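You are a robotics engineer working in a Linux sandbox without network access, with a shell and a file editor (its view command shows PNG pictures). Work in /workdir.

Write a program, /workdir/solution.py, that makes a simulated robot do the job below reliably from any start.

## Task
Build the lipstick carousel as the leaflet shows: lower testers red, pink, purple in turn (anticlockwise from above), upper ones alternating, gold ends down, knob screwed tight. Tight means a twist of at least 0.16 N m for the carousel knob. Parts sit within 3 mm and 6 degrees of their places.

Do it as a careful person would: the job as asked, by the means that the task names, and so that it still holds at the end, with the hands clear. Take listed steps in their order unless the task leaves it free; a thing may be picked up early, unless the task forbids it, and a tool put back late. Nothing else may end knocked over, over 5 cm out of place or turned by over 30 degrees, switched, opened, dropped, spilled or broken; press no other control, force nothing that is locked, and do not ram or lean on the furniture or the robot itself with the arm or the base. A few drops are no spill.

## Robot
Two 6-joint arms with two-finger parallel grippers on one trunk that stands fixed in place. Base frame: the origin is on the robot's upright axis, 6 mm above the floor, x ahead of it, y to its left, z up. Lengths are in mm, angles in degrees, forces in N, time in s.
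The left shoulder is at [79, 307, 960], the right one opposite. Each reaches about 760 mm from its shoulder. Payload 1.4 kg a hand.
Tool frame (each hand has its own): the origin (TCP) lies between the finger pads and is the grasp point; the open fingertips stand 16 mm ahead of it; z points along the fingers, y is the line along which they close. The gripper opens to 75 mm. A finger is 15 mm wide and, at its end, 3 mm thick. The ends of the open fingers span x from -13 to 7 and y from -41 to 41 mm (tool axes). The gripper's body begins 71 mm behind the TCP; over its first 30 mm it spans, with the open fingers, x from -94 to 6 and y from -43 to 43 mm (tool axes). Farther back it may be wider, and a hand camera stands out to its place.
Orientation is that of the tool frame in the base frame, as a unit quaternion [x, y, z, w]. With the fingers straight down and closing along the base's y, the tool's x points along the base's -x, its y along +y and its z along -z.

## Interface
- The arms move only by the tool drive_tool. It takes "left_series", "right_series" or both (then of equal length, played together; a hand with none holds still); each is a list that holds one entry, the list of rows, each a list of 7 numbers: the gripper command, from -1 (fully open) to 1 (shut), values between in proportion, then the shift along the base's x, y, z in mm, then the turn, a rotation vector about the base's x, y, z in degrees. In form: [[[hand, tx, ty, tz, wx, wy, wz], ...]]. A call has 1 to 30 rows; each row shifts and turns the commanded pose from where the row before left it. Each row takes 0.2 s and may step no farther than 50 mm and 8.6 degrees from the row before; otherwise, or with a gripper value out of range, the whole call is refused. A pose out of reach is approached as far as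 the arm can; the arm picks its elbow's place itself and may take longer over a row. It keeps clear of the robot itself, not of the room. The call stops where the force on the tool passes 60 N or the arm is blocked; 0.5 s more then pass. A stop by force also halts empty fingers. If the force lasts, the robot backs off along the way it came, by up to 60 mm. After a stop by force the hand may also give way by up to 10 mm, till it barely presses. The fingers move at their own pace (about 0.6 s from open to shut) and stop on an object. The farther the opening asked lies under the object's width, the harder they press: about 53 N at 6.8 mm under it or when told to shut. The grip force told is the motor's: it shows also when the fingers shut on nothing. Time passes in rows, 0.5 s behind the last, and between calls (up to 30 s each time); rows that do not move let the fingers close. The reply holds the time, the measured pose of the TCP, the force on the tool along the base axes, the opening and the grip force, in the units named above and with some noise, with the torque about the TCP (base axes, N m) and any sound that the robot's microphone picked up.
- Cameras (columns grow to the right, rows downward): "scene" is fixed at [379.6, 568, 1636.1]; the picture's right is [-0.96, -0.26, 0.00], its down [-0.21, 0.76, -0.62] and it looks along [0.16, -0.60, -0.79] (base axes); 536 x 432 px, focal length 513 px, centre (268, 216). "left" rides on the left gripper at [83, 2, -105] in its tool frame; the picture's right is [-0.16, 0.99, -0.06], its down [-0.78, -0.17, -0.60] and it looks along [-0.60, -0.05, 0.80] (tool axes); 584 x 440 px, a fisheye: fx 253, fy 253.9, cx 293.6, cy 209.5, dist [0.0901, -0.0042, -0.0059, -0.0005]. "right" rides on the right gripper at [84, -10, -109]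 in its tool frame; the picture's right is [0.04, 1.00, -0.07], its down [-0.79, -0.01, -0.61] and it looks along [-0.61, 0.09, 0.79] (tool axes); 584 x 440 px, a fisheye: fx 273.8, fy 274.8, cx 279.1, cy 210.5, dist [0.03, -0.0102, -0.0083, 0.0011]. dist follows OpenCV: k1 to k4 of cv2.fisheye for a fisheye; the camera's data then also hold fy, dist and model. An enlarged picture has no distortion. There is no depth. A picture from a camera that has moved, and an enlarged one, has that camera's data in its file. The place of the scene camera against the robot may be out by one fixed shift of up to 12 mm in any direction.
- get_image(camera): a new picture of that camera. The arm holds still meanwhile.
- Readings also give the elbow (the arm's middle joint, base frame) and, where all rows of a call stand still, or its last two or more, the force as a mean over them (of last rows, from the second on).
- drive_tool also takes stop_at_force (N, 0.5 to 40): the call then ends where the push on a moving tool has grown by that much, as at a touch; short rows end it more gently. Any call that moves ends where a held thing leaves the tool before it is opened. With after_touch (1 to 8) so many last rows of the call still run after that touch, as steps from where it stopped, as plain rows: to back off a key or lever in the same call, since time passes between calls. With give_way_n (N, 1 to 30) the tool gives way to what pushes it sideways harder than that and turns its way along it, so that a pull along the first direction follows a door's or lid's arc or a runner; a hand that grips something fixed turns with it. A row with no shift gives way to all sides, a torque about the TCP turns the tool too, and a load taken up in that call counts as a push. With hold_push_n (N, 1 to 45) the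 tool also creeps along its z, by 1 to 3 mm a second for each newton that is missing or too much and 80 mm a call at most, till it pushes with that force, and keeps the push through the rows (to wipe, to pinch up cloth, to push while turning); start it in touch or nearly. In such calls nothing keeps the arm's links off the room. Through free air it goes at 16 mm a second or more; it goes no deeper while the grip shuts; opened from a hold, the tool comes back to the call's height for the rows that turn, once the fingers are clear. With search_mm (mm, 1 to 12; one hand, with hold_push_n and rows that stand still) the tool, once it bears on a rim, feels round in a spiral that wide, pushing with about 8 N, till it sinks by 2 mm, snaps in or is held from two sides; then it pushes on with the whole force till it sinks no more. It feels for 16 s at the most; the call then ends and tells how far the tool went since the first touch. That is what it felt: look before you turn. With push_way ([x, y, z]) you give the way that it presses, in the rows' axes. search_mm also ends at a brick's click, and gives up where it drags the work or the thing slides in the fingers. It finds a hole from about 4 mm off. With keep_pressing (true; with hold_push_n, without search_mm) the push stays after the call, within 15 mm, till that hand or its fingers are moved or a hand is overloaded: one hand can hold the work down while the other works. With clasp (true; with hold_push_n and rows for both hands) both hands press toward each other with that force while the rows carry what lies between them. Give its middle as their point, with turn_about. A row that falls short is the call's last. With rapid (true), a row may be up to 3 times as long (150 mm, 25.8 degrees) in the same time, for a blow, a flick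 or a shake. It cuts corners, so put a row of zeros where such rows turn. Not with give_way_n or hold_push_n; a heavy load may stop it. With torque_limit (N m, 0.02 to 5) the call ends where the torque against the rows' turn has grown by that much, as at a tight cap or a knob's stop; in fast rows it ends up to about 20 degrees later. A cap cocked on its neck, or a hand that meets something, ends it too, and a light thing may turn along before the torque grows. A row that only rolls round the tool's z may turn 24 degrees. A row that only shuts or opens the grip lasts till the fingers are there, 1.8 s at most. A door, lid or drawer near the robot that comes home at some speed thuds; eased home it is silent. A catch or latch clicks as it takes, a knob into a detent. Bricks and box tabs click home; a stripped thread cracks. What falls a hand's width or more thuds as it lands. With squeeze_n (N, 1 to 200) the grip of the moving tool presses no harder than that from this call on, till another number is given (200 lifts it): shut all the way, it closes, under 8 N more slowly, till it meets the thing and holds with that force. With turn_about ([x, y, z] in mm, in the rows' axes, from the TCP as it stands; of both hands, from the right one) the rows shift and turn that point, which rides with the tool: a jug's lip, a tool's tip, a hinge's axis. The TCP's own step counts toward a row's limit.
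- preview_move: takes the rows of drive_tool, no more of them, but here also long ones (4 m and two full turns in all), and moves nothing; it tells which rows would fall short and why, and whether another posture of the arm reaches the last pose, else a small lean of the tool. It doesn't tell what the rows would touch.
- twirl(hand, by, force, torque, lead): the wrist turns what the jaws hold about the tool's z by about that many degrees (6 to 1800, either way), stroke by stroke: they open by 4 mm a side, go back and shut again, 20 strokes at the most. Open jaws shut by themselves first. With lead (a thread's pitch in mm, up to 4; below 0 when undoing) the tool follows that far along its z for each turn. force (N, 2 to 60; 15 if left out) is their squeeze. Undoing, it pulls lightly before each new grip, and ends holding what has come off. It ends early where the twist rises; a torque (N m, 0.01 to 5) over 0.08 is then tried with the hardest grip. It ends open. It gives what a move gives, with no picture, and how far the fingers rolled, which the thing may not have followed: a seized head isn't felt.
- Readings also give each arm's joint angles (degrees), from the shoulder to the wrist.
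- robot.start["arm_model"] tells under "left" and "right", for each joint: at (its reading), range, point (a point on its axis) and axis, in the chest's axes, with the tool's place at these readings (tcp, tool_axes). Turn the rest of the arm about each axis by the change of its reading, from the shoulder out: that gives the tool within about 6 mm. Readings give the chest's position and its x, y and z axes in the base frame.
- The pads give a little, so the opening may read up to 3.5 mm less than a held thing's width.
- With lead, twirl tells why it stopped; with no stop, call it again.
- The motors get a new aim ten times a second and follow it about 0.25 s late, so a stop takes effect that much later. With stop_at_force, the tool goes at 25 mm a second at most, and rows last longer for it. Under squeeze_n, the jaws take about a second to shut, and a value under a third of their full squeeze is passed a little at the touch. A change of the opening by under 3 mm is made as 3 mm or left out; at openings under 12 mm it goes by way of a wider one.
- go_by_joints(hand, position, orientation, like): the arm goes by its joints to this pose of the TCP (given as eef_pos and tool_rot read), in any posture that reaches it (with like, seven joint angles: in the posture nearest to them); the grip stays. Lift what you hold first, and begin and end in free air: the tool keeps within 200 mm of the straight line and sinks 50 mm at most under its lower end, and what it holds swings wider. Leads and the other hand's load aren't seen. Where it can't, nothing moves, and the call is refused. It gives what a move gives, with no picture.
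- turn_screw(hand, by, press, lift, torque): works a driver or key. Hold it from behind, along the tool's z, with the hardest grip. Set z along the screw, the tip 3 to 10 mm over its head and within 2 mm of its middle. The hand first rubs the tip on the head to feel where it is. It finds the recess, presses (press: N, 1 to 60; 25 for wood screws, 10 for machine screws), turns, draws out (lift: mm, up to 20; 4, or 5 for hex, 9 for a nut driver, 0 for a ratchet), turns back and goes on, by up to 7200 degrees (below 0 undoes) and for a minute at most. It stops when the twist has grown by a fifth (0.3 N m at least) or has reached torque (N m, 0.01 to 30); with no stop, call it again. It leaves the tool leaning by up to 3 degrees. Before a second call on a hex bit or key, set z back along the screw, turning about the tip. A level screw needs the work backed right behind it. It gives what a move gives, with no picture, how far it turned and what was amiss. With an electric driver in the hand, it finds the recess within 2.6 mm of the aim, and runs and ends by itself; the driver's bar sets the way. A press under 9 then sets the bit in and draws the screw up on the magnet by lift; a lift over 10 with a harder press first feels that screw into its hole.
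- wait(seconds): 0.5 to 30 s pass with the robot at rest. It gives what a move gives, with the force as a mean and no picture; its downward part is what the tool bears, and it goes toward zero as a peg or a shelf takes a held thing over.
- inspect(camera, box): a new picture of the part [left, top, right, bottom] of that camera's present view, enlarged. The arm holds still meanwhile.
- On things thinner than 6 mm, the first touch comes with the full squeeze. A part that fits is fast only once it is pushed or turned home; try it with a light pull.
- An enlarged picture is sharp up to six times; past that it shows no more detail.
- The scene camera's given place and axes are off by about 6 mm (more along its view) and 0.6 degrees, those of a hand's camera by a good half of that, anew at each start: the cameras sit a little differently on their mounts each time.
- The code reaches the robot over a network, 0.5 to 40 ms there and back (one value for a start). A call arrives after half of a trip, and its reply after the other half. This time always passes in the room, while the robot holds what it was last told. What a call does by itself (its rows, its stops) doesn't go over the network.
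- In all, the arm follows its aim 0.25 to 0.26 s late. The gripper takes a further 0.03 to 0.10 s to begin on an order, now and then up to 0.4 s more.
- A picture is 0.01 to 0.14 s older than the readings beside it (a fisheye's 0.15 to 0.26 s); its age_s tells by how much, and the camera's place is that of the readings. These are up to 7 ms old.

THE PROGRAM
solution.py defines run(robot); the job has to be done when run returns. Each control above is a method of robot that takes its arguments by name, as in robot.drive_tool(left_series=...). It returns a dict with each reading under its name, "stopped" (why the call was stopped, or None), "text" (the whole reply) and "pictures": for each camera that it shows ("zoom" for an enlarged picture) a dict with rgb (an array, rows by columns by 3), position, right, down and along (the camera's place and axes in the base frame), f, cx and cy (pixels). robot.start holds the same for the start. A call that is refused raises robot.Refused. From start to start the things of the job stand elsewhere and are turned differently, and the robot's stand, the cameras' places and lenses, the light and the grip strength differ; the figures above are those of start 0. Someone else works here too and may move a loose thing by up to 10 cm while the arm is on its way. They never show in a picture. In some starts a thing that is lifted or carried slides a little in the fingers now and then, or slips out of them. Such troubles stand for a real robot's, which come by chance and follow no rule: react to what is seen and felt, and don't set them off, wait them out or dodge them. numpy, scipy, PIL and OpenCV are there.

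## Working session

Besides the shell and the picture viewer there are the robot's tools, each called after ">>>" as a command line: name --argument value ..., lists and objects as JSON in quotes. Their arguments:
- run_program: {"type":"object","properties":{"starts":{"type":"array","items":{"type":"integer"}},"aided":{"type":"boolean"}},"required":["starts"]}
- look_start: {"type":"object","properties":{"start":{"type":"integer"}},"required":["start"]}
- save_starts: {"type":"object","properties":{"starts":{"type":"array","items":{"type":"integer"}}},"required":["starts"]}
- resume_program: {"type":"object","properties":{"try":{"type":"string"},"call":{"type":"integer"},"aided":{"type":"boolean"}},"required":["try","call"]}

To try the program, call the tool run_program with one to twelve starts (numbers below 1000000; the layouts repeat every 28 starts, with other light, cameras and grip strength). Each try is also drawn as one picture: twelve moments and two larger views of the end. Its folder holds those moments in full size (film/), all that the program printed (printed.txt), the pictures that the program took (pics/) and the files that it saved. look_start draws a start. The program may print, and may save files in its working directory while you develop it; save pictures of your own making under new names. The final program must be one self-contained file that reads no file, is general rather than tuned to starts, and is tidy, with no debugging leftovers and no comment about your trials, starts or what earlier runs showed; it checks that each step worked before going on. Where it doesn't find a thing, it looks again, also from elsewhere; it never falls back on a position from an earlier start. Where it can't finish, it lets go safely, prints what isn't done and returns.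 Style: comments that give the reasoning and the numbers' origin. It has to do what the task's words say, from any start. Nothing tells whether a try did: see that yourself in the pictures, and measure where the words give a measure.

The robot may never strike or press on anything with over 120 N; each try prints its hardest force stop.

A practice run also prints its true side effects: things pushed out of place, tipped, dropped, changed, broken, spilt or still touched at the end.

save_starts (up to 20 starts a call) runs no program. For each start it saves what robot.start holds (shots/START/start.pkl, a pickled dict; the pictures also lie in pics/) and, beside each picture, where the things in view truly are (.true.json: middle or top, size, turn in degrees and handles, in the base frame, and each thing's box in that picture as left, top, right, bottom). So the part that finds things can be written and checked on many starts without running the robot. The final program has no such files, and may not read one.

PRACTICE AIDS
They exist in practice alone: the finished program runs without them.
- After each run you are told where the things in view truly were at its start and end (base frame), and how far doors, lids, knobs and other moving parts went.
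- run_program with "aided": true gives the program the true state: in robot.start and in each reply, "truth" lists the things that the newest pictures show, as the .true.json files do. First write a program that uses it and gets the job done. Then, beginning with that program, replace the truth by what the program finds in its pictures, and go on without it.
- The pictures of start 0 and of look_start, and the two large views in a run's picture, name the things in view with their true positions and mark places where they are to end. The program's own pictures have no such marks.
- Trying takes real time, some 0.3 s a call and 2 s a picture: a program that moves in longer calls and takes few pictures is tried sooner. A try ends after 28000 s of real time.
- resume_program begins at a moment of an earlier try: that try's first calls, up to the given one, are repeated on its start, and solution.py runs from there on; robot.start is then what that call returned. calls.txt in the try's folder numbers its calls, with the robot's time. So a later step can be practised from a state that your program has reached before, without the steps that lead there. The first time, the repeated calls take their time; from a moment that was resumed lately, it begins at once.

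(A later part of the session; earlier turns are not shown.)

```bash
cd /workdir; ls; wc -l src/*; cat src/60_bench*
```

```text
dev
final_v1.py
final_v2.py
final_v3.py
final_v4.py
pics
runs
shots
solution.py
src
src_old1
src_old2
src_old3
src_old4
src_old5
src_old6
src_old7
src_old8
src_old9
start0
   140 src/00_head.py
   128 src/10_kin.py
   311 src/20_shapes.py
   428 src/30_vision.py
   212 src/40_arm.py
    86 src/50_calib.py
   334 src/60_bench.py
   127 src/70_plan.py
   516 src/80_build.py
   170 src/85_knob.py
   238 src/90_main.py
  2690 total
# --------------------------------------------------------------------------
# The bench: what stands where
# --------------------------------------------------------------------------

LARGE_PARTS = [(kind, None) for kind in ("large plate", "small plate", "drum")]
SMALL_PARTS = ([("tester", colour) for colour in 2 * CAP_COLOURS]
               + [(kind, None) for kind in ("spacer", "knob", "ring", "ring")])
BODY_PAINTS = {"foot": "maroon", "large plate": "cream", "small plate": "cream", "drum": "maroon", "spacer": "maroon",
               "knob": "gold", "ring": "steel"}
RACK_FLOOR, RACK_TOP = SOCKET[2][1], SOCKET[-1][1]
REACH = 785.0       # on the counter, no fingertip gets farther from its shoulder
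RESTS = {"left": (340, 310, 1030), "right": (240, -470, 1000)}      # the left arm has a shelf behind it
# Lookout posts (x, y outward, z, heading inward, tilt).  Near the middle they clear the
# post on a counter of ordinary height; together they vary every joint, for the calibration.
LOOKOUTS = [(350, 280, 1040, 25, 15), (400, 150, 1030, 30, 15), (400, 90, 1030, 0, 22), (450, 130, 1030, 15, 40),
            (450, 240, 1030, -20, 22), (450, 400, 1000, 10, 20), (520, 380, 950, 50, 25), (560, 320, 930, 70, 32),
            (590, 310, 930, 25, 28)]


class Bench:
    def __init__(self, robot):
        self.robot = robot
        self.arms = self.left, self.right = Arm(robot, "left"), Arm(robot, "right")
        self.left.other, self.right.other = self.right, self.left
        self.parts, self.foot, self.edge, self.clutter = [], None, None, np.zeros((0, 3))
        self.scale, self.table = 1.0, 740.0     # first guesses; both are measured in the survey

    def retire(self, arm):
        """Back and outward, clear of the work."""
        rest = Pose(RESTS[arm.side], attitude(-20 * arm.sign, 10))
        if norm(rest.p - arm.pose.p) > 15 or norm(rest.minus(arm.pose)[3:]) > 3:
            Room(self, arm).travel(rest)

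    def tour(self, arm):
        """Wide pictures from all lookout posts that an empty hand can go to."""
        views = []
        for x, y, z, heading, tilt in () if arm.held else LOOKOUTS:
            pose, room = Pose([x, arm.sign * y, z], attitude(-arm.sign * heading, tilt)), Room(self, arm)
            if room.gap(arm.posture_for(pose)[0]) > ENOUGH:
                room.travel(pose)
                arm.open_wide()
                views.append(arm.look(arm.camera.out([[-0.9, -0.25, 1], [0.9, -0.25, 1]])))
        self.retire(arm)
        return views

    def overview(self, arm):
        """A hand's whole picture, with the grain smoothed away."""
        picture = self.robot.get_image(camera=arm.side)["pictures"][arm.side]
        return cv2.GaussianBlur(np.float32(picture["rgb"]), (0, 0), 1.5)

    def change(self, arm, before):
        """How much the counter has changed since a resting hand's overview; the hand may have crept by a pixel."""
        pixels = np.float32([arm.fisheye(box(range(400, 780, 4), range(-440, 441, 4), [self.table + 10]))])
        now, then, high, low = (cv2.remap(image, pixels, None, cv2.INTER_LINEAR)[0] for image in
                                (self.overview(arm), before, cv2.dilate(before, None), cv2.erode(before, None)))
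        now, scale = now / np.median(now, axis=0), np.median(then, axis=0)
        return np.maximum(now - high / scale, low / scale - now).max()

    def steady_tour(self):
        """Each arm tours while the other keeps watch; if something is moved meanwhile, they begin anew."""
        for arm in self.arms:
            self.retire(arm)
        for _ in range(3):
            views, changes = [], []
            for arm in self.arms:
                before = self.overview(arm.other)
                views += self.tour(arm)
                changes.append(self.change(arm.other, before))
            note('overview change', changes)  #D
            if max(changes) < 0.17:       # of the counter's brightness; the grain makes about 0.05
                break
        return views

    def place_views(self, views):
        for view in views:
            arm = view.arm
            tool = arm.kin.truth(view.reading)
            view.expected = view.pose = tool @ arm.mount()
            view.hands[0] = HandAt(arm.shape, tool, view.reading.opening)

    def fit_arms(self, views, finds):
        sightings = [sighting for find in finds for sighting in find.sightings]
        for find in finds:
            for sighting in find.sightings:
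                sighting.part = find.original
        for slack in (300, 30, 6, 3, 2, 1.5):
            if slack < 5:
                for sighting in sightings:
                    sighting.trace()
                    sighting.match(slack)
            calibrate(self, sightings, slack)
        note('calib', len(sightings), np.array([v.pose.minus(v.arm.kin.truth(v.reading) @ v.arm.mount()) for v in views]).std(0), np.mean([s.share() for s in sightings]), 100 * self.scale, self.table)  #D
        self.place_views(views)

    def find_foot(self, views):
        """The foot is by far the thickest maroon patch; seen from all sides, it calibrates the arms."""
        places = []
        for view in views:
            maroon = cv2.medianBlur(np.uint8(suits(view.shades(), "maroon") > 0.5), 9)
            _, thickness, _, pixel = cv2.minMaxLoc(cv2.distanceTransform(maroon, cv2.DIST_L2, 3))
            place = view.on_level(pixel, self.table)
            if thickness * view.pose.into(place)[2] / view.f > 25:
                places.append(place)
        if len(places) < 4:
            raise Trouble("the carousel's foot is not to be seen")
        self.foot = Part("foot", Pose(np.median(places, axis=0)), self.scale)
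        self.parts.append(self.foot)
        for shift, angle in ((14, 2.5), (3, 0.6)):
            finds = [Find([view], self.foot, Belief(self.foot.pose, shift, shift, angle, angle, view.expected.p))
                     for view in views]
            least = 0.85 * np.median([find.edges for find in finds])
            self.fit_arms(views, [find for find in finds if find.edges > least])

    def likely_places(self, part, views, others):
        """Places on the counter where the views agree on the part's paint, the likeliest first."""
        paint = part.colour or BODY_PAINTS[part.kind]
        xs, ys = np.arange(330, 850, 4.0), np.arange(-560, 560, 4.0)
        grid = np.stack(np.meshgrid(xs, ys, part.badge[2], indexing="ij"), axis=-1)[:, :, 0]
        votes, voters = np.zeros(grid.shape[:2]), np.full(grid.shape[:2], 0.3)
        for view in views:
            pixels = view.project(grid)
            vote = view.paint(paint, pixels)
            # A view in which a (black) finger is in the way has no say.
            weight = view.covers(pixels) * np.maximum(1 - view.paint("black", pixels), vote)
            weight = weight * (300 / norm(grid - view.pose.p)).clip(0, 1) ** 2
            votes, voters = votes + weight * vote, voters + weight
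        votes, size = votes / voters, min(part.radius, 50) / 4
        votes = ndimage.gaussian_filter(votes, 0.5 * size) - 0.5 * ndimage.gaussian_filter(votes, 1.5 * size)
        peaks = (votes == ndimage.maximum_filter(votes, int(2 * size) + 1)) & (votes > 0.05)
        places = grid[peaks][np.argsort(-votes[peaks])]
        places = places[cdist(places[:, :2], [arm.kin.shoulder[:2] for arm in self.arms]).min(axis=1) < REACH]
        places = places[self.edge.into(places)[:, 0] > 5]
        for other in others:
            places = places[other.distance(places - (part.badge[2] - part.pose.p[2] - 5) * UP) > 2]
        return places

    def best_views(self, part, views, others, most):
        """The views that show most of a part."""
        cloud, others = thinned(part.cloud(), 30), [other for other in others if other is not part]
        worth = [view.sees(cloud, others).mean() ** 2 * view.f / norm(part.middle - view.pose.p) for view in views]
        return [views[i] for i in np.argsort(worth)[::-1][:most] if worth[i] > 0.1]

    def bareness(self, find, others):
        """How much of what shows right round a find is grey; a print on a box has no counter round it."""
        points = np.r_[find.part.middle[:2], self.table] + (find.part.reach + 6) * circle(24)
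        shades = [view.pick(view.shades(), view.project(points[view.sees(points, others, find.part)]))[:, 1]
                  for view in (sighting.view for sighting in find.sightings)]
        return np.mean(np.concatenate([[0], *shades]) < 0.25)

    def rate(self, part, views, others):
        """Seeks a part about where it is thought to be; gives the score, and a twin at the pose found."""
        find = Find(self.best_views(part, views, others, 3), part, resting(part, 2.0), others)
        score = find.score * (1.0 if part.colour else min(1.0, 0.4 + self.bareness(find, others)))
        if find.part.fallen and not part.colour:        # only a tester is long enough to lean on something
            score *= 0.92 * (abs(wrap(find.part.lean, 90)) < 10)
        note('  candidate', part, find.part.middle, find.part.lean, find.score, score)  #D
        return score * all(other.distance(find.part.middle[None])[0] > 5 for other in others), find.part

    def search(self, part, views, others, most=20):
        """Rates the likeliest places on the counter for a part with the lean and the height that it has."""
        ratings, cups = [], len(part.shape.cups)
        spins = range(0, 360, 30) if part.fallen else range(0, 360 // cups, 15) if cups else ()
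        for place in self.likely_places(part, views, others)[:most]:
            trial = part.at(part.pose.shifted(place - part.badge))
            if spins:
                chosen = self.best_views(trial, views, others, 1 + part.fallen)
                trial = max((Find(chosen, part, resting(trial.at(trial.pose.turned([0, 0, spin], place)), 4.0), others)
                             for spin in spins), key=lambda find: find.score).part
            ratings.append(self.rate(trial, views, others))
            if max(score for score, _ in ratings) > (GOOD if len(ratings) < 6 else FAIR):
                break
        return ratings

    def settle(self, ratings, views, others, trusted=FAIR):
        """The best rated twin, if any is good enough; doubtful ones are first looked at again, enlarged.

        A far ring is 12 pixels wide and its outline tells little, so the order of the ratings counts too.
        """
        most, best = max(ratings, key=lambda rating: rating[0], default=(0, None))
        order = np.argsort([-score - 0.15 * 0.8 ** rank for rank, (score, _) in enumerate(ratings)])
        for score, twin in (ratings[i] for i in order[:3 + len(ratings) // 20] if most < trusted):
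            for view in self.best_views(twin, views, others, 1) if score > 0.3 else ():
                Room(self, view.arm).travel(view.arm.kin.truth(view.reading))
                closer, twin = self.rate(twin, [view.arm.look(ball(twin.middle, twin.reach + 8))], others)
                note('closer', twin, twin.middle, score, closer)  #D
                self.retire(view.arm)
                # Any round, grey thing is a fair ring.
                if closer + 0.3 * (score - 0.3) >= (GOOD if twin.kind == "ring" else FAIR):
                    return twin
        return best if most >= FAIR else None

    def find_parts(self, views, wanted):
        """Gives those that it did not find."""
        missing = []
        for kind, colour in wanted:
            part = Part(kind, Pose([0, 0, self.table]), self.scale, colour)
            if colour:
                part.pose, part.sunk = part.pose.shifted(RACK_FLOOR * self.scale * UP), CUP_DEPTH
            twin = self.settle(self.search(part, views, self.parts), views, self.parts)
            note('search', part, twin and twin.pose.p)  #D
            if twin:
                self.parts.append(twin)
            else:
                missing.append((kind, colour and "cap"))
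        return missing

    def sort_colours(self, views):
        """Shares out the colours among the testers, two of each; that is surer than naming each on its own."""
        testers, colours, costs = [part for part in self.parts if part.colour], 2 * CAP_COLOURS, []
        for tester in testers:
            shades = [view.pick(view.shades(), view.project(points))
                      for view in self.best_views(tester, views, self.parts, 6)
                      for paint, points in Sighting(view, tester, self.parts).painted().items() if paint != "gold"]
            hue, saturation, brightness = np.vstack(shades or [[0, 0, 1]]).T[:3]
            off = np.median([wrap(hue), saturation, np.log(brightness)], axis=1) - [CAP_SHADES[c] for c in colours]
            costs.append(norm(off / SHADE_SPREAD) ** 2)
            note('  shade', tester, off[0] + CAP_SHADES[colours[0]], costs[-1][:5])  #D
        for i, j in zip(*linear_sum_assignment(costs)):
            testers[i].colour = colours[j]

    def recalibrate(self, views):
        finds = []
        for part in self.parts:
            belief = Belief(part.pose, 1.8, 1.2, 0, spin_of(part, 1))
            most = 3 if part.colour else len(views) if part.radius > 50 else 6      # wide discs tell the most
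            finds += [Find([view], part, belief, self.parts) for view in self.best_views(part, views, self.parts, most)]
        self.fit_arms(views, [find for find in finds if find.edges > 0.5 and find.fit > 0.55])

    def find_clutter(self, views):
        """Columns of points over the counter, away from the kit, behind which no view shows bare counter."""
        levels = self.table + np.arange(7, 100, 7)
        points = box(np.arange(400, 740, 6), np.arange(-560, 520, 6), levels)
        bare, filled = np.zeros(len(points)), np.zeros(len(points))
        for view in views:
            pixels = view.project(points)
            saturation, brightness = view.pick(view.shades(), pixels).T[1:3]
            bare += view.covers(pixels) & (saturation < 0.35) & (brightness > 0.6)
            filled += view.covers(pixels) & (saturation > 0.35)
        solid = (bare < 1) & (filled >= 3)
        for part in self.parts:
            solid[solid] = part.distance(points[solid]) > 14
        self.clutter = points[np.logical_and.accumulate(solid.reshape(-1, len(levels)), axis=1).ravel()]

    def find_edge(self, views):
        """The counter's front edge, with x pointing inward; its trim is the one long, thin, coloured line."""
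        xs, ys = np.arange(220, 520, 2), np.arange(-450, 451, 10)
        grid, ridges = box(xs, ys, [self.table]).reshape(len(xs), len(ys), 3), 0.0
        for view in views:
            pixels = view.project(grid)
            ridges += ndimage.white_tophat(view.pick(view.shades(), pixels)[..., 1], (9, 1)) * view.covers(pixels)

        def strength(line):
            rows = np.searchsorted(xs[:-1], line[0] - np.tan(np.radians(line[1])) * ys)
            return np.median(ridges[rows, range(len(ys))])

        x, angle = max(itertools.product(xs, np.arange(-15, 15, 0.25)), key=strength)
        self.edge = Pose([x, 0, self.table], turn([0, 0, angle]))
        note('edge', x, angle, strength((x, angle)), max(strength(l) for l in itertools.product(xs, np.arange(-15, 15, 0.5)) if abs(l[0] - x) > 14))  #D

    def interpret(self, views):
        """Calibrates the arms and finds the kit in the pictures of a tour."""
        for arm in self.arms:
            own = [view for view in views if view.arm is arm]
            balance_colours(arm, own, self.table)
            find_mount(arm, own)
        self.place_views(views)
        self.find_foot(views)
        self.find_edge(views)
        missing = []
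        for wanted in (LARGE_PARTS, SMALL_PARTS):
            missing = self.find_parts(views, missing + wanted)
            self.recalibrate(views)
        missing = self.find_parts(views, missing)
        if missing:
            raise Trouble("not to be seen: " + ", ".join(kind for kind, _ in missing))
        self.sort_colours(views)
        self.parts += [Part("socket", Pose(np.r_[part.pose.p[:2], self.table]), self.scale)
                       for part in self.parts if part.colour]
        self.find_clutter(views)

    def stances(self, part, floors):
        """Twins of a part in the ways in which it may have come to rest on floors of these heights."""
        leans = {"tester": (0, 90, 50), "knob": (0, 90, 180)}.get(part.kind, [0] if len(part.shape.cups) else (0, 90))
        for lean, floor in itertools.product(leans, floors):
            twin = part.at(Pose([0, 0, floor + part.radius * np.sin(np.radians(lean))], turn([lean, 0, 0])))
            twin.sunk = -1.0
            if floor > self.table and part.colour:      # in a cup, or across the cups
                twin.sunk = -1.0 if lean else CUP_DEPTH
                twin.pose = twin.pose.shifted(10.0 * (lean == 90) * UP)
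            yield twin

    def find_again(self, loose, suspect, views, floors):
        """Checks on the loose parts, and seeks those that were moved or have fallen; gives those not found."""
        others = [part for part in self.parts if part.kind != "socket"]
        ratings = {part: [self.rate(part, views, [other for other in others if other is not part])] for part in loose}
        astray = [part for part in loose if ratings[part][0][0] < (FAIR if part is suspect else LIKELY)]
        others = [part for part in others if part not in astray]
        twins = {part: ratings[part][0][1] for part in loose if part not in astray}
        for part in astray:
            # In doubt it is where it was; and an empty cup of the rack looks much like a ring.
            ratings[part] = [(score + 0.04, twin) for score, twin in ratings[part]]
            taken = others + [other for other in self.parts if (other.kind, part.kind) == ("socket", "ring")]
            for trial in self.stances(part, floors):
                if max(score for score, _ in ratings[part]) < GOOD:
                    ratings[part] += self.search(trial, views, taken, 3 if trial.fallen else 20)
            twin = self.settle(ratings[part], views, others, GOOD)
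            note('again', part, twin and (twin.middle, twin.axis, check(twin)))  #D
            if twin:
                twins[part] = twin
                others.append(twin)
        shifts = [twin.pose.p - part.pose.p for part, twin in twins.items() if min(part.sunk, twin.sunk) > 0]
        for part in self.parts:
            if part in twins:
                part.pose, part.sunk = twins[part].pose, twins[part].sunk
            elif part.kind == "socket" and shifts:        # the rack goes with its testers
                part.pose = part.pose.shifted(np.median(shifts, axis=0) * [1, 1, 0])
        self.find_clutter(views)
        return [part for part in loose if part not in twins]

    def survey(self):
        """Tours until the whole kit is found."""
        for _ in range(3):
            try:
                return self.interpret(self.steady_tour())
            except Trouble as trouble:
                print(f"Looking again, for {trouble}.")
                note('AGAIN', trouble)  #D
                self.parts, self.scale = [], 1.0
                for arm in self.arms:
                    arm.kin.errors = ERROR_MEAN.copy()
                    arm.refresh()
        raise Trouble("the kit was not found complete")
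```

```bash
cd /workdir; cat dev/t73.py; echo ------; cat dev/t72.py; echo -----; cat dev/build.sh; cat dev/ed.py
```

```text
from t72 import *
S._LOG[0]=False
def rate(self,part,views,others,_r=Bench.rate):
    if part.colour:
        find = Find(self.best_views(part, views, others, 3), part, resting(part, 2.0), others)
        if find.score>0.42:
            g=[s.view.paint('gold',s.view.project(p)) for s in find.sightings for k,p in s.painted().items() if k=='gold']
            pts=find.part.pose.p+18*circle(24)
            sh=np.vstack([v.pick(v.shades(),v.project(pts[v.sees(pts,others,find.part)])) for v in (s.view for s in find.sightings)])
            print(RUN,part,find.part.middle.round(0),'score %.2f'%find.score,'gold',[round(float(x.mean()),2) for x in g],'black %.2f'%suits(sh,'black').mean(),'counter %.2f'%np.mean((sh[:,1]<0.25)&(sh[:,2]>0.6)),flush=True)
    return _r(self,part,views,others)
Bench.rate=rate
for RUN in sys.argv[1:]:
    if glob.glob(f'/workdir/runs/{RUN}/rec.pkl'):
        st,B,V=survey_views(RUN,18);B.settle=lambda r,*a:(max(r,key=lambda x:x[0])[1] if r and max(x[0] for x in r)>0.45 else None);B.interpret(V)
    else: offline(RUN,int(RUN.split('start')[1]))
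------
# offline survey of an unrecorded run
from t67 import *
def offline(run,start):
    st=pickle.load(open(f'/workdir/shots/{start}/start.pkl','rb'))
    class R: pass
    rb=R();rb.start=st;B=Bench(rb);V=tours(run,B,0,53)
    B.settle=lambda r,*a:(max(r,key=lambda x:x[0])[1] if r and max(x[0] for x in r)>0.45 else None)
    B.interpret(V);del B.settle
    return B,V
if __name__=='__main__':
    B,V=offline(sys.argv[1],int(sys.argv[1].split('start')[1]))
    for a in B.arms:a.robot=None
    B.robot=None
    with open('/tmp/b_%s.pkl'%sys.argv[1],'wb') as f:S._P(f).dump(Builder(B))
-----
#!/bin/bash
# usage: build.sh [extra files...]  -> dev solution with recorder ; build.sh final
cd /workdir
if [ "$1" = final ]; then cat src/[0-9]*.py | grep -v '#D$' > solution.py; else cat src/[0-9]*.py dev/hooks.py "$@" dev/rec.py > solution.py; fi
python -c "import ast;ast.parse(open('solution.py').read())" && wc -l solution.py
import glob
def sub(name,*pairs):
    p=glob.glob('/workdir/src/%s*.py'%name)[0] if not name.startswith('/') else name
    s=open(p).read()
    for a,b in zip(pairs[::2],pairs[1::2]):
        assert s.count(a)>=1,('missing',a)
        s=s.replace(a,b)
    open(p,'w').write(s)
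def cut(name,a,b,new):
    p=glob.glob('/workdir/src/%s*.py'%name)[0];s=open(p).read();i=s.index(a);j=s.index(b,i+1) if b else len(s)
    open(p,'w').write(s[:i]+new+s[j:])
```

```bash
cd /workdir; cat src/00_head.py src/30_vision.py
```

```text
"""Builds the lipstick carousel with two soft arms, guided by the hand cameras.

The leaflet's order: thrust ring, large plate, six testers, spacer tube, thrust
ring, small plate, four testers, sign drum, knob.

The arms' readings are several degrees off, far more than the fits allow.  So
the program first calibrates both arms on the carousel's foot, then finds every
part by matching its outline, and steers each grip and each fit by what the
cameras show: one hand works while the other looks on from the side.

Units are mm, degrees (radians where said), N and s; places are in the base frame.
"""
import contextlib
import copy
import itertools

import cv2
import numpy as np
from scipy import ndimage
from scipy.optimize import linear_sum_assignment
from scipy.sparse.csgraph import shortest_path
from scipy.spatial import ConvexHull
from scipy.spatial.distance import cdist
from scipy.spatial.transform import Rotation

UP = np.array([0.0, 0.0, 1.0])


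class Trouble(Exception):
    """A step did not work out; the caller may try it anew."""


class Unfinished(Exception):
    """No further try would help."""


class BadHold(Trouble):
    """The part has to be set down and gripped anew."""


class Lost(Trouble):
    def __init__(self, part):
        super().__init__(f"the {part} is not seen where it should be")
        self.part = part


# --------------------------------------------------------------------------
# Geometry
# --------------------------------------------------------------------------

def norm(v):
    return np.linalg.norm(v, axis=-1)


def unit(v):
    v = np.asarray(v, float)
    return v / np.maximum(norm(v), 1e-9)[..., None]


def turn(degrees):
    """Matrix of a rotation vector."""
    return cv2.Rodrigues(np.radians(np.asarray(degrees, float)))[0]


def turn_of(matrix):
    """Rotation vector of a matrix."""
    return Rotation.from_matrix(matrix).as_rotvec(degrees=True)


def turn_onto(a, b):
    """The shortest rotation vector that takes direction a to direction b."""
    axis = np.cross(a, b)
    return unit(axis) * np.degrees(np.arctan2(norm(axis), np.dot(a, b)))


def level(heading):
    """The level unit vector of a heading."""
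    return np.array([np.cos(np.radians(heading)), np.sin(np.radians(heading)), 0.0])


def bearing(v):
    return np.degrees(np.arctan2(v[1], v[0]))


def wrap(angle, period=360.0):
    return (angle + period / 2) % period - period / 2


def box(xs, ys, zs):
    return np.array(list(itertools.product(xs, ys, zs)), float)


def attitude(heading, tilt, roll=0.0):
    """Tool axes with the fingers tilted from straight down toward a heading.

    Without roll the jaws close along a level line and the camera hangs under the hand.
    """
    return turn([0, 0, heading]) @ turn([0, -tilt, 0]) @ np.diag([-1.0, 1.0, -1.0]) @ turn([0, 0, roll])


def heading_of(axes):
    return wrap(bearing(axes[:, 1]) - 90.0)


class Pose:
    """A place p and axes R."""

    def __init__(self, p, R=None):
        self.p = np.array(p, float)
        self.R = np.eye(3) if R is None else np.array(R, float)

    def __matmul__(self, other):
        return Pose(self.p + self.R @ other.p, self.R @ other.R)

    def inverse(self):
        return Pose(-self.R.T @ self.p, self.R.T)

    def out(self, points):
        """Own coordinates to outer ones."""
        return np.asarray(points, float) @ self.R.T + self.p

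    def into(self, points):
        """Outer coordinates to own ones."""
        return (np.asarray(points, float) - self.p) @ self.R

    def shifted(self, by):
        return Pose(self.p + by, self.R)

    def turned(self, by, about):
        Q = turn(by)
        return Pose(about + Q @ (self.p - about), Q @ self.R)

    def plus(self, step):
        """Shifted by step[:3] and turned by step[3:] about its own origin."""
        return Pose(self.p + step[:3], turn(step[3:]) @ self.R)

    def minus(self, other):
        return np.r_[self.p - other.p, turn_of(self.R @ other.R.T)]


# --------------------------------------------------------------------------
# Seeing: pictures, outline matching and the adjustment of poses
# --------------------------------------------------------------------------

# Hue, its tolerance, and the ranges of saturation and of brightness (the counter has 1)
# of each paint, as read off pictures balanced on the grey counter.
PAINTS = {"maroon": (338, 18, (0.35, 1.1), (0.1, 1.1)), "cream": (45, 30, (0.07, 0.4), (0.45, 2.5)),
          "gold": (40, 11, (0.5, 1.1), (0.2, 2.5)), "red": (351, 9, (0.65, 1.1), (0.5, 2.5)),
          "pink": (320, 14, (0.3, 0.68), (0.7, 2.5)), "purple": (264, 22, (0.4, 1.1), (0.3, 2.5)),
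          "orange": (19, 9, (0.55, 1.1), (0.7, 2.5)), "brown": (8, 18, (0.3, 0.8), (0.12, 0.7)),
          "steel": (0, 400, (-0.1, 0.16), (0.15, 3.0)), "black": (0, 400, (-0.1, 0.45), (-0.1, 0.55))}
# The caps' usual hue, saturation and logarithm of brightness, and how much these vary with the light.
CAP_SHADES = {"red": (-4, 0.74, -0.3), "pink": (-26, 0.51, -0.1), "purple": (-95, 0.62, -0.4),
              "orange": (18, 0.78, -0.05), "brown": (12, 0.53, -1.05)}
SHADE_SPREAD = (5.0, 0.08, 0.25)
CAP_COLOURS = tuple(CAP_SHADES)

# What is left of a camera's pose error after calibration; the play of the first joint is most of it.
VIEW_SPREAD = np.array([0.8, 0.8, 0.5, 0.08, 0.08, 0.1])
# Scores of a find: a well matched outline passes the first in a close picture and the second
# in a wide one; chance matches stay under the last.
SURE, GOOD, FAIR, LIKELY = 0.8, 0.7, 0.55, 0.42


def suits(shades, paint):
    """How well shades (hue, saturation, brightness) suit a paint, from 0 to 1."""
    hue, width, (s0, s1), (v0, v1) = PAINTS[paint]
    h, s, v = (np.float32(shades[..., k]) for k in range(3))
    return (np.clip(2 - np.abs(wrap(h - hue)) / width, 0, 1) * np.clip(1 + np.minimum(s - s0, s1 - s) / 0.06, 0, 1)
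            * np.clip(1 + np.minimum(v - v0, v1 - v) / 0.15, 0, 1))


class View:
    """An enlarged (pinhole) picture and the pose of its camera.  Its maps are kept short, as a tour has 18 of them."""

    def __init__(self, picture, pose, gains, hands=()):
        self.rgb, self.f = picture["rgb"], picture["f"]
        self.centre = np.array([picture["cx"], picture["cy"]]) - 0.5     # pixel middles count from 0
        self.size = np.array(self.rgb.shape[1::-1])
        self.expected = self.pose = pose
        self.gains, self.hands, self.spread = gains, list(hands), VIEW_SPREAD
        self.arm = self.reading = None
        smooth = cv2.GaussianBlur(self.rgb.astype(np.float32), (0, 0), 0.8)
        dx, dy = cv2.Sobel(smooth, -1, 1, 0, scale=0.125), cv2.Sobel(smooth, -1, 0, 1, scale=0.125)
        self.slopes = np.int16(128 * dx), np.int16(128 * dy)
        # Slopes count against the root of the brightness: that evens out the grain, and lets
        # dark parts stand out from the dark fingers.
        self.boost = np.float16(0.5 / np.sqrt(cv2.GaussianBlur(smooth, (0, 0), 2.0) + 4))
        dx, dy = dx * self.boost, dy * self.boost
        xx, yy, xy = (cv2.GaussianBlur(cv2.transform(a * b, np.ones((1, 3))), (0, 0), 1.0)
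                      for a, b in ((dx, dx), (dy, dy), (dx, dy)))
        self.grain = float(np.sqrt(np.percentile((xx + yy)[::4, ::4], 30)))
        # The direction of the edge at each pixel, as a doubled angle: clutter averages to zero in it.
        strength = xx + yy + 0.05 ** 2 + (1.5 * self.grain) ** 2
        self.field = np.float16(np.dstack([xx - yy, 2 * xy]) / strength[..., None])
        self._shades = None

    def project(self, points):
        local = self.pose.into(points)
        return self.centre + self.f * local[..., :2] / np.maximum(local[..., 2:], 1e-3)

    def rays(self, pixels):
        flat = (np.asarray(pixels, float) - self.centre) / self.f
        return unit(np.concatenate([flat, np.ones_like(flat[..., :1])], axis=-1)) @ self.pose.R.T

    def on_level(self, pixels, z):
        rays = self.rays(pixels)
        return self.pose.p + rays * ((z - self.pose.p[2]) / np.minimum(rays[..., 2:], -1e-3))

    def covers(self, pixels, border=4):
        return np.all((pixels > border) & (pixels < self.size - 1 - border), axis=-1)

    def pick(self, image, pixels):
        index = np.clip(np.rint(pixels), 0, self.size - 1).astype(np.int32)
        return np.float32(image[index[..., 1], index[..., 0]])

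    def shades(self):
        """Hue, saturation and brightness, all relative to the picture's grey things, and the look of steel."""
        if self._shades is None:
            rgb = cv2.GaussianBlur(self.rgb.astype(np.float32), (0, 0), 0.9) * self.gains.astype(np.float32)
            hsv = cv2.cvtColor(rgb + 1, cv2.COLOR_RGB2HSV)
            sample = hsv[::6, ::6].reshape(-1, 3)
            grey = sample[(sample[:, 1] < 0.2) & (sample[:, 2] > 60), 2]
            hsv[..., 2] /= np.median(grey) if len(grey) > 100 else 140
            # Steel has the counter's grey, but mirrors light and shade.
            sheen = cv2.GaussianBlur(np.abs(cv2.Laplacian(hsv[..., 2], -1)), (0, 0), 2.5)
            steel = cv2.GaussianBlur(suits(hsv, "steel"), (0, 0), 2) * np.clip(sheen / 0.02 - 0.7, 0, 1)
            self._shades = np.float16(np.dstack([hsv, steel]))
        return self._shades

    def paint(self, name, pixels):
        shades = self.pick(self.shades(), pixels)
        if name == "cap":       # of whatever colour
            return np.max([suits(shades, colour) for colour in CAP_COLOURS], axis=0)
        return shades[..., 3] if name == "steel" else suits(shades, name)

    def sees(self, points, others, part=None):
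        """Which points lie in the picture and are hidden neither by a hand nor by a part."""
        seen = self.covers(self.project(points))
        if part is not None:
            seen &= ~part.hides(points, self.pose.p, -0.3)
        sights = unit(points - self.pose.p)
        for thing in [*self.hands, *others]:
            way = thing.middle - self.pose.p
            near = seen & (way @ way - (sights @ way) ** 2 < (thing.reach + 1) ** 2)
            if thing is not part and near.any():
                seen[near] = ~thing.hides(points[near], self.pose.p, 0.6)
        return seen


class Sighting:
    """The outline points of a part that a view should show, and where it does show them."""

    def __init__(self, view, part, others=()):
        self.view, self.part = view, part
        self.others = [other for other in others if other is not part]
        self.trace()

    def trace(self):
        view, part = self.view, self.part
        self.pixel = max(view.pose.into(part.middle)[2], 60.0) / view.f
        points, tangents, normals = part.shape.outline(part.pose.into(view.pose.p) / part.scale, self.pixel)
        seen = view.sees(part.pose.out(part.scale * points + 0.3 * normals), self.others, part)
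        seen &= (points[:, 2] > part.sunk) | (part.sunk < 0)
        self.points, self.tangents = points[seen], tangents[seen]
        self.found, self.strength = np.zeros((len(self.points), 2)), np.zeros(len(self.points))

    def places(self):
        return self.part.pose.out(self.part.scale * self.points)

    def lines(self):
        """The points in the picture, and the outline's direction there."""
        places = self.places()
        pixels = self.view.project(places)
        return pixels, unit(self.view.project(places + 0.1 * self.tangents @ self.part.pose.R.T) - pixels)

    def match(self, reach):
        """Finds the strongest edge near each point, across the outline, to a fraction of a pixel."""
        if len(self.points) == 0:
            self.across = np.zeros((0, 2))
            return
        reach *= max(1.0, self.tolerance / 0.7)
        pixels, along = self.lines()
        self.across = along[:, ::-1] * [1, -1]
        steps = np.arange(-reach - 0.5, reach + 0.6, 0.5)
        slope = 0.0
        for shift in (-1.5, 0.0, 1.5):
            at = ((pixels + shift * along)[:, None] + steps[:, None] * self.across[:, None]).astype(np.float32)
            slope = slope + sum(cv2.remap(image, at, None, cv2.INTER_LINEAR) * self.across[:, None, k:k + 1]
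                                for k, image in enumerate(self.view.slopes)) / (3 * 128)
        slope = norm(slope * self.view.pick(self.view.boost, pixels)[:, None])
        before, middle, after = slope[:, :-2], slope[:, 1:-1], slope[:, 2:]
        floor = 0.03 + 1.2 * self.view.grain
        worth = np.where((middle >= before) & (middle > after) & (middle > floor), middle / (middle + 3 * floor), 0)
        best = np.argmax(worth * np.exp(-0.5 * (steps[1:-1] / (0.7 * reach)) ** 2), axis=1)
        row = np.arange(len(best))
        a, b, c = before[row, best], middle[row, best], after[row, best]
        offset = steps[best + 1] + 0.25 * np.clip((a - c) / np.minimum(a - 2 * b + c, -1e-9), -1, 1)
        self.found, self.strength = pixels + offset[:, None] * self.across, worth[row, best]

    def misses(self):
        return np.sum((self.view.project(self.places()) - self.found) * self.across, axis=1)

    @property
    def tolerance(self):
        """In pixels: the picture's own blur, and 0.1 mm for the facets and the error of the profiles."""
        return np.hypot(0.4, 0.1 / self.pixel)

    def share(self):
        """The share of the outline that lies on an edge of the picture."""
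        if len(self.points) < 8:
            return 0.0
        return float(np.mean((self.strength > 0) & (np.abs(self.misses()) < 1.8 * self.tolerance)))

    def equations(self, slack):
        """Weighted misses, and their slopes for the part's pose, the camera's pose and the scale."""
        view, places = self.view, self.places()
        local = view.pose.into(places)
        slope = np.c_[self.across, -np.sum(self.across * local[:, :2], axis=1) / local[:, 2]]
        slope = (slope * view.f / local[:, 2:]) @ view.pose.R.T
        misses = self.misses()
        # Neighbouring points err alike, so a whole outline counts as 40 points at the most.
        weights = np.sqrt(self.strength * min(1.0, 40 / max(len(misses), 1))
                          / (1 + (misses / (slack * self.tolerance)) ** 2) ** 2) / self.tolerance
        slope = slope * weights[:, None]
        arm = places - self.part.pose.p
        return (misses * weights, np.c_[slope, np.radians(np.cross(arm, slope))],
                -np.c_[slope, np.radians(np.cross(places - view.pose.p, slope))],
                np.sum(slope * arm, axis=1) / self.part.scale)

    def painted(self):
        """For each paint, some points of the part that the view should show in it."""
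        part, shape = self.part, self.part.shape
        points = part.cloud()
        facing = np.sum((shape.skin_normals @ part.pose.R.T) * unit(self.view.pose.p - points), axis=1) > 0.25
        facing &= (shape.skin[:, 2] > part.sunk) | (part.sunk < 0)
        groups = {}
        for paint in sorted(set(shape.skin_paints) - {""}):
            chosen = thinned(points[facing & (shape.skin_paints == paint)], 40)
            chosen = thinned(chosen[self.view.sees(chosen, self.others, part)], 16)
            if len(chosen) > 2:
                groups[(part.colour or paint) if paint == "cap" else paint] = chosen
        return groups

    def scorer(self, most=90):
        """A function that rates steps (rows of shift and turn) away from the part's pose, by edges and by paint."""
        view, origin = self.view, self.part.pose.p
        chosen = thinned(np.arange(len(self.points)), most)
        along = self.lines()[1][chosen]
        wanted = np.c_[along[:, 1] ** 2 - along[:, 0] ** 2, -2 * along[:, 0] * along[:, 1]].astype(np.float32)
        groups = self.painted()
        points = np.vstack([self.places()[chosen], *groups.values()]) - origin

        def rate(steps):
            if len(chosen) < 8:
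                return np.zeros(len(steps)), np.zeros(len(steps))
            moved = points
            if np.any(steps[:, 3:]):
                moved = points @ Rotation.from_rotvec(-steps[:, 3:], degrees=True).as_matrix()
            pixels = view.project(moved + (origin + steps[:, :3])[:, None])
            inside = view.covers(pixels, 0)
            first = len(chosen)
            edges = (np.sum(view.pick(view.field, pixels[:, :first]) * wanted, axis=2) * inside[:, :first]).mean(axis=1)
            paints = np.full(len(steps), 0.0 if groups else 0.7)
            for paint, group in groups.items():
                span = slice(first, first + len(group))
                paints += (view.paint(paint, pixels[:, span]) * inside[:, span]).mean(axis=1) / len(groups)
                first += len(group)
            return edges, paints
        return rate


def thinned(items, most):
    return items[np.linspace(0, len(items) - 1, most).astype(int)] if len(items) > most else items


class Belief:
    """Where a part is thought to be: a pose, and the steps (columns) of one standard deviation from it."""

    def __init__(self, pose, aside, up, lean=0.0, spin=0.0, pivot=None):
        self.pose = pose
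        self.steps = np.diag([aside, aside, up, 0, 0, 0]).astype(float)
        self.steps[3:, 3:] = pose.R * np.maximum([lean, lean, spin], 1e-3)
        if pivot is not None:       # a held part swings about the pads, not about its underside
            self.steps[:3, 3:] = np.radians(np.cross(self.steps[3:, 3:].T, pose.p - pivot)).T
        # What stands can only have been pushed aside; what is held may also have slid and swung.
        self.free = np.arange(6) < (2 if pivot is None else 5)

    @property
    def inverse(self):
        return np.linalg.inv(self.steps)

    def about(self, pose, times=1.0):
        other = copy.copy(self)
        other.pose, other.steps = pose, self.steps * times ** self.free
        return other

    def widened(self, shifts):
        wide = copy.copy(self)
        wide.steps = np.linalg.cholesky(self.steps @ self.steps.T + np.diag(np.r_[shifts, 0, 0, 0] ** 2))
        return wide


def resting(part, doubt):
    """A belief about a loose part; the testers have some play in their rack, and what has fallen may lie askew."""
    if part.fallen:
        return Belief(part.pose, 1.5 * doubt, doubt, 2.5 * doubt, spin_of(part, 2 * doubt), part.badge)
    upright = Pose(part.pose.p, turn(turn_onto(part.axis, UP)) @ part.pose.R)
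    return Belief(upright, 2 * doubt, min(0.5 * doubt, 0.8), 1.5 / doubt if part.colour else 0.2,
                  spin_of(part, 1.5 * doubt))


def adjust(sightings, beliefs, slack=1.5, fixed=()):
    """Least squares for the poses of the parts and cameras; gives the parts' joint covariance."""
    views = list({id(s.view): s.view for s in sightings}.values())
    things = [*beliefs, *views]
    spans = {id(thing): slice(6 * i, 6 * i + 6) for i, thing in enumerate(things)}
    for _ in range(2):
        H, g = np.zeros((6 * len(things),) * 2), np.zeros(6 * len(things))
        for thing in things:
            if thing in beliefs:
                root, off = beliefs[thing].inverse, thing.pose.minus(beliefs[thing].pose)
            else:
                root, off = np.diag((1e3 if thing in fixed else 1) / thing.spread), thing.pose.minus(thing.expected)
            span = spans[id(thing)]
            H[span, span] += root.T @ root
            g[span] += root.T @ root @ off
        for sighting in sightings:
            misses, by_part, by_view, _ = sighting.equations(slack)
            J = np.zeros((len(misses), len(g)))
            J[:, spans[id(sighting.part)]], J[:, spans[id(sighting.view)]] = by_part, by_view
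            H += J.T @ J
            g += J.T @ misses
        step = -np.linalg.solve(H, g)
        for thing in things:
            thing.pose = thing.pose.plus(step[spans[id(thing)]])
    return np.linalg.inv(H)[:6 * len(beliefs), :6 * len(beliefs)]


class Find:
    """A part, sought in one or more views within about 2.5 standard deviations of a belief.

    Random poses are rated and the best ones refined; the outline is then drawn onto the edges.
    self.part is a twin of the part at the pose found; edges, paints and fit rate it from 0 to 1.
    """

    def __init__(self, views, part, belief, others=()):
        self.original, self.part = part, part.at(belief.pose)
        others = [other for other in others if other is not part]
        for view in views:
            view.pose = view.expected
        self.sightings = [s for s in (Sighting(view, self.part, others) for view in views) if len(s.points) >= 10]
        self.edges = self.paints = self.fit = 0.0
        if not self.sightings:
            return
        # The first camera's own doubt is taken as more doubt about the part, so that this view stays put.
        belief = belief.widened(views[0].spread[:3])
        self.part.pose = self.best_pose(belief)
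        for reach, slack in ((4, 4.0), (3, 2.5), (2, 1.5)):
            for sighting in self.sightings:
                sighting.trace()
                sighting.match(reach)
            adjust(self.sightings, {self.part: belief}, slack, fixed=views[:1])
        self.edges, self.paints = self.scorer(200)(np.zeros((1, 6)))[:, 0]
        self.fit = self.mean([sighting.share() for sighting in self.sightings])
        for view in views:
            view.pose = view.expected

    def mean(self, ratings):
        return np.average(ratings, axis=0, weights=[len(sighting.points) + 0.01 for sighting in self.sightings])

    def scorer(self, most):
        scorers = [sighting.scorer(most) for sighting in self.sightings]
        return lambda steps: self.mean([rate(steps) for rate in scorers])

    def best_pose(self, belief):
        rate, dice = self.scorer(40 + 60 // len(self.sightings)), np.random.default_rng(0)
        draws = np.vstack([np.zeros(6), dice.normal(size=(1200, 6)) * dice.uniform(0.3, 1.3, (1200, 1))])
        for width, keep in ((0.35, 24), (0.18, 12), (0.08, 6), (0.03, 3), (0.0, 1)):
            edges, paints = rate(draws @ belief.steps.T)
            best = draws[np.argsort(0.006 * np.sum(draws ** 2, axis=1) - edges - 0.4 * paints)[:keep]]
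            draws = np.vstack([best, np.repeat(best, 25, axis=0) + width * dice.normal(size=(25 * keep, 6))])
        return belief.pose.plus(belief.steps @ best[0])

    @property
    def score(self):
        return (max(self.edges, 0) ** 2 * self.fit * (0.1 + 0.9 * self.paints)) ** 0.25


def seek(view, part, belief, others):
    """The best find in one view; unless it is sure, the part is also sought several times as far."""
    best, pose = Find([view], part, belief, others), belief.pose
    spins = np.arange(0, 360 / len(part.shape.cups), 10) if len(part.shape.cups) else [0]
    trials = list(itertools.product((2.5, 5.0), sorted(wrap(np.array(spins), 10 * len(spins)), key=abs), [0]))
    for times, spin, rise in trials + [(2.5, 0, rise) for rise in (-3, 3, -6, 6)]:      # a stretched arm errs in height
        if best.score < (GOOD if spin or rise else SURE):
            start = pose.turned(spin * pose.R[:, 2], pose.p).shifted(rise * UP)
            rough = Find([view], part, belief.about(start, times), others).part.pose
            find = Find([view], part, belief.about(rough), others)
            if find.score > best.score + (0.08 if rise else 0.02):
                best = find
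    return best


def is_reversed(drum, views, others):
    """Whether the lettering shows the drum end for end: its upper line (cream) is yellower than the lower by 0.2."""
    tints = np.zeros((len(views), 2))
    for view, tint in zip(views, tints):
        outward = circle(90)[circle(90) @ unit(drum.pose.into(view.pose.p) * [1, 1, 0]) > 0.4]
        lines = [drum.pose.out(np.vstack([drum.radius * outward + drum.scale * z * UP for z in heights]))
                 for heights in (range(24, 37), range(10, 23))]
        lines = [view.pick(view.rgb, view.project(line[view.sees(line, others)])) * view.gains for line in lines]
        if min(map(len, lines)) > 100:
            tint[:] = [(rgb[:, 1] - rgb[:, 2]).mean() / rgb.mean() for rgb in lines]
    note(' lettering', -np.diff(tints))  #D
    return np.diff(tints).sum() > 0.07


def true_stance(view, part, others):
    """The pose of a part of one paint as a close picture shows it; from afar, all its sides look alike."""
    pose, least = part.pose, max(seek(view, part, resting(part, 1.0), others).score + 0.07, GOOD)
    note(' stance', part, part.lean, least)  #D
    for axes in [np.eye(3), turn([180, 0, 0]), *(turn(90 * across) for across in circle(12))]:
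        if part.kind == "knob" or axes[:, 2] @ part.axis > -0.3:        # a tube's outline is the same both ways
            start = Pose(part.middle - axes[:, 2] * part.height / 2, axes)
            rough = Find([view], part, Belief(start, 4, 3, 8.5 - 8 * abs(axes[2, 2]), 0, part.middle), others).part
            find = Find([view], part, resting(rough, 1.0), others)
            if find.score > least and abs(wrap(find.part.lean, 90)) < 10:
                pose, least = find.part.pose, find.score
                note('  rather', find.part.axis, find.score)  #D
    twin = part.at(pose)
    if part.kind == "drum":
        seen = seek(view, part, resting(twin, 1.0), others).part
        twin = twin.reversed() if is_reversed(seen, [view], [other for other in others if other is not part]) else twin
    return twin.pose


def measure(views, beliefs, others):
    """Finds parts in each view, then fits all at once, so that their poses agree as seen from the first camera.

    Gives, for each part, a twin at its pose.
    """
    twins, sightings = {}, []
    for part, belief in beliefs.items():
        finds = [seek(view, part, belief, others) for view in views]
        best = max(finds, key=lambda find: find.score)
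        for view, find in zip(views, finds):
            if find.score < min(SURE, best.score):      # the better view gives a hint to the other
                find = max(find, Find([view], part, belief.about(best.part.pose), others), key=lambda find: find.score)
            note('   find', part, find.edges, find.fit, find.paints, find.score)  #D
            if find.score > LIKELY:
                find.sightings[0].part = best.part
                sightings += find.sightings
        if best.score < FAIR:
            show('lost %s' % part, views, [s for f in finds for s in f.sightings])  #D
            raise Lost(part)
        twins[part] = best.part
    for slack in (200, 20, 4, 2.5, 1.5):
        for sighting in sightings if slack < 3 else ():
            sighting.trace()
            sighting.match(slack + 0.5)
        adjust(sightings, {twin: beliefs[part] for part, twin in twins.items()}, slack, fixed=views[:1])
    show(' '.join(map(str, beliefs)), views, sightings)  #D
    note('   meas', [(str(p), t.pose.minus(beliefs[p].pose)) for p, t in twins.items()], [s.share() for s in sightings], views[-1].pose.minus(views[-1].expected))  #D
    measure.shares = [s.share() for s in sightings]  #D
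    return twins
```

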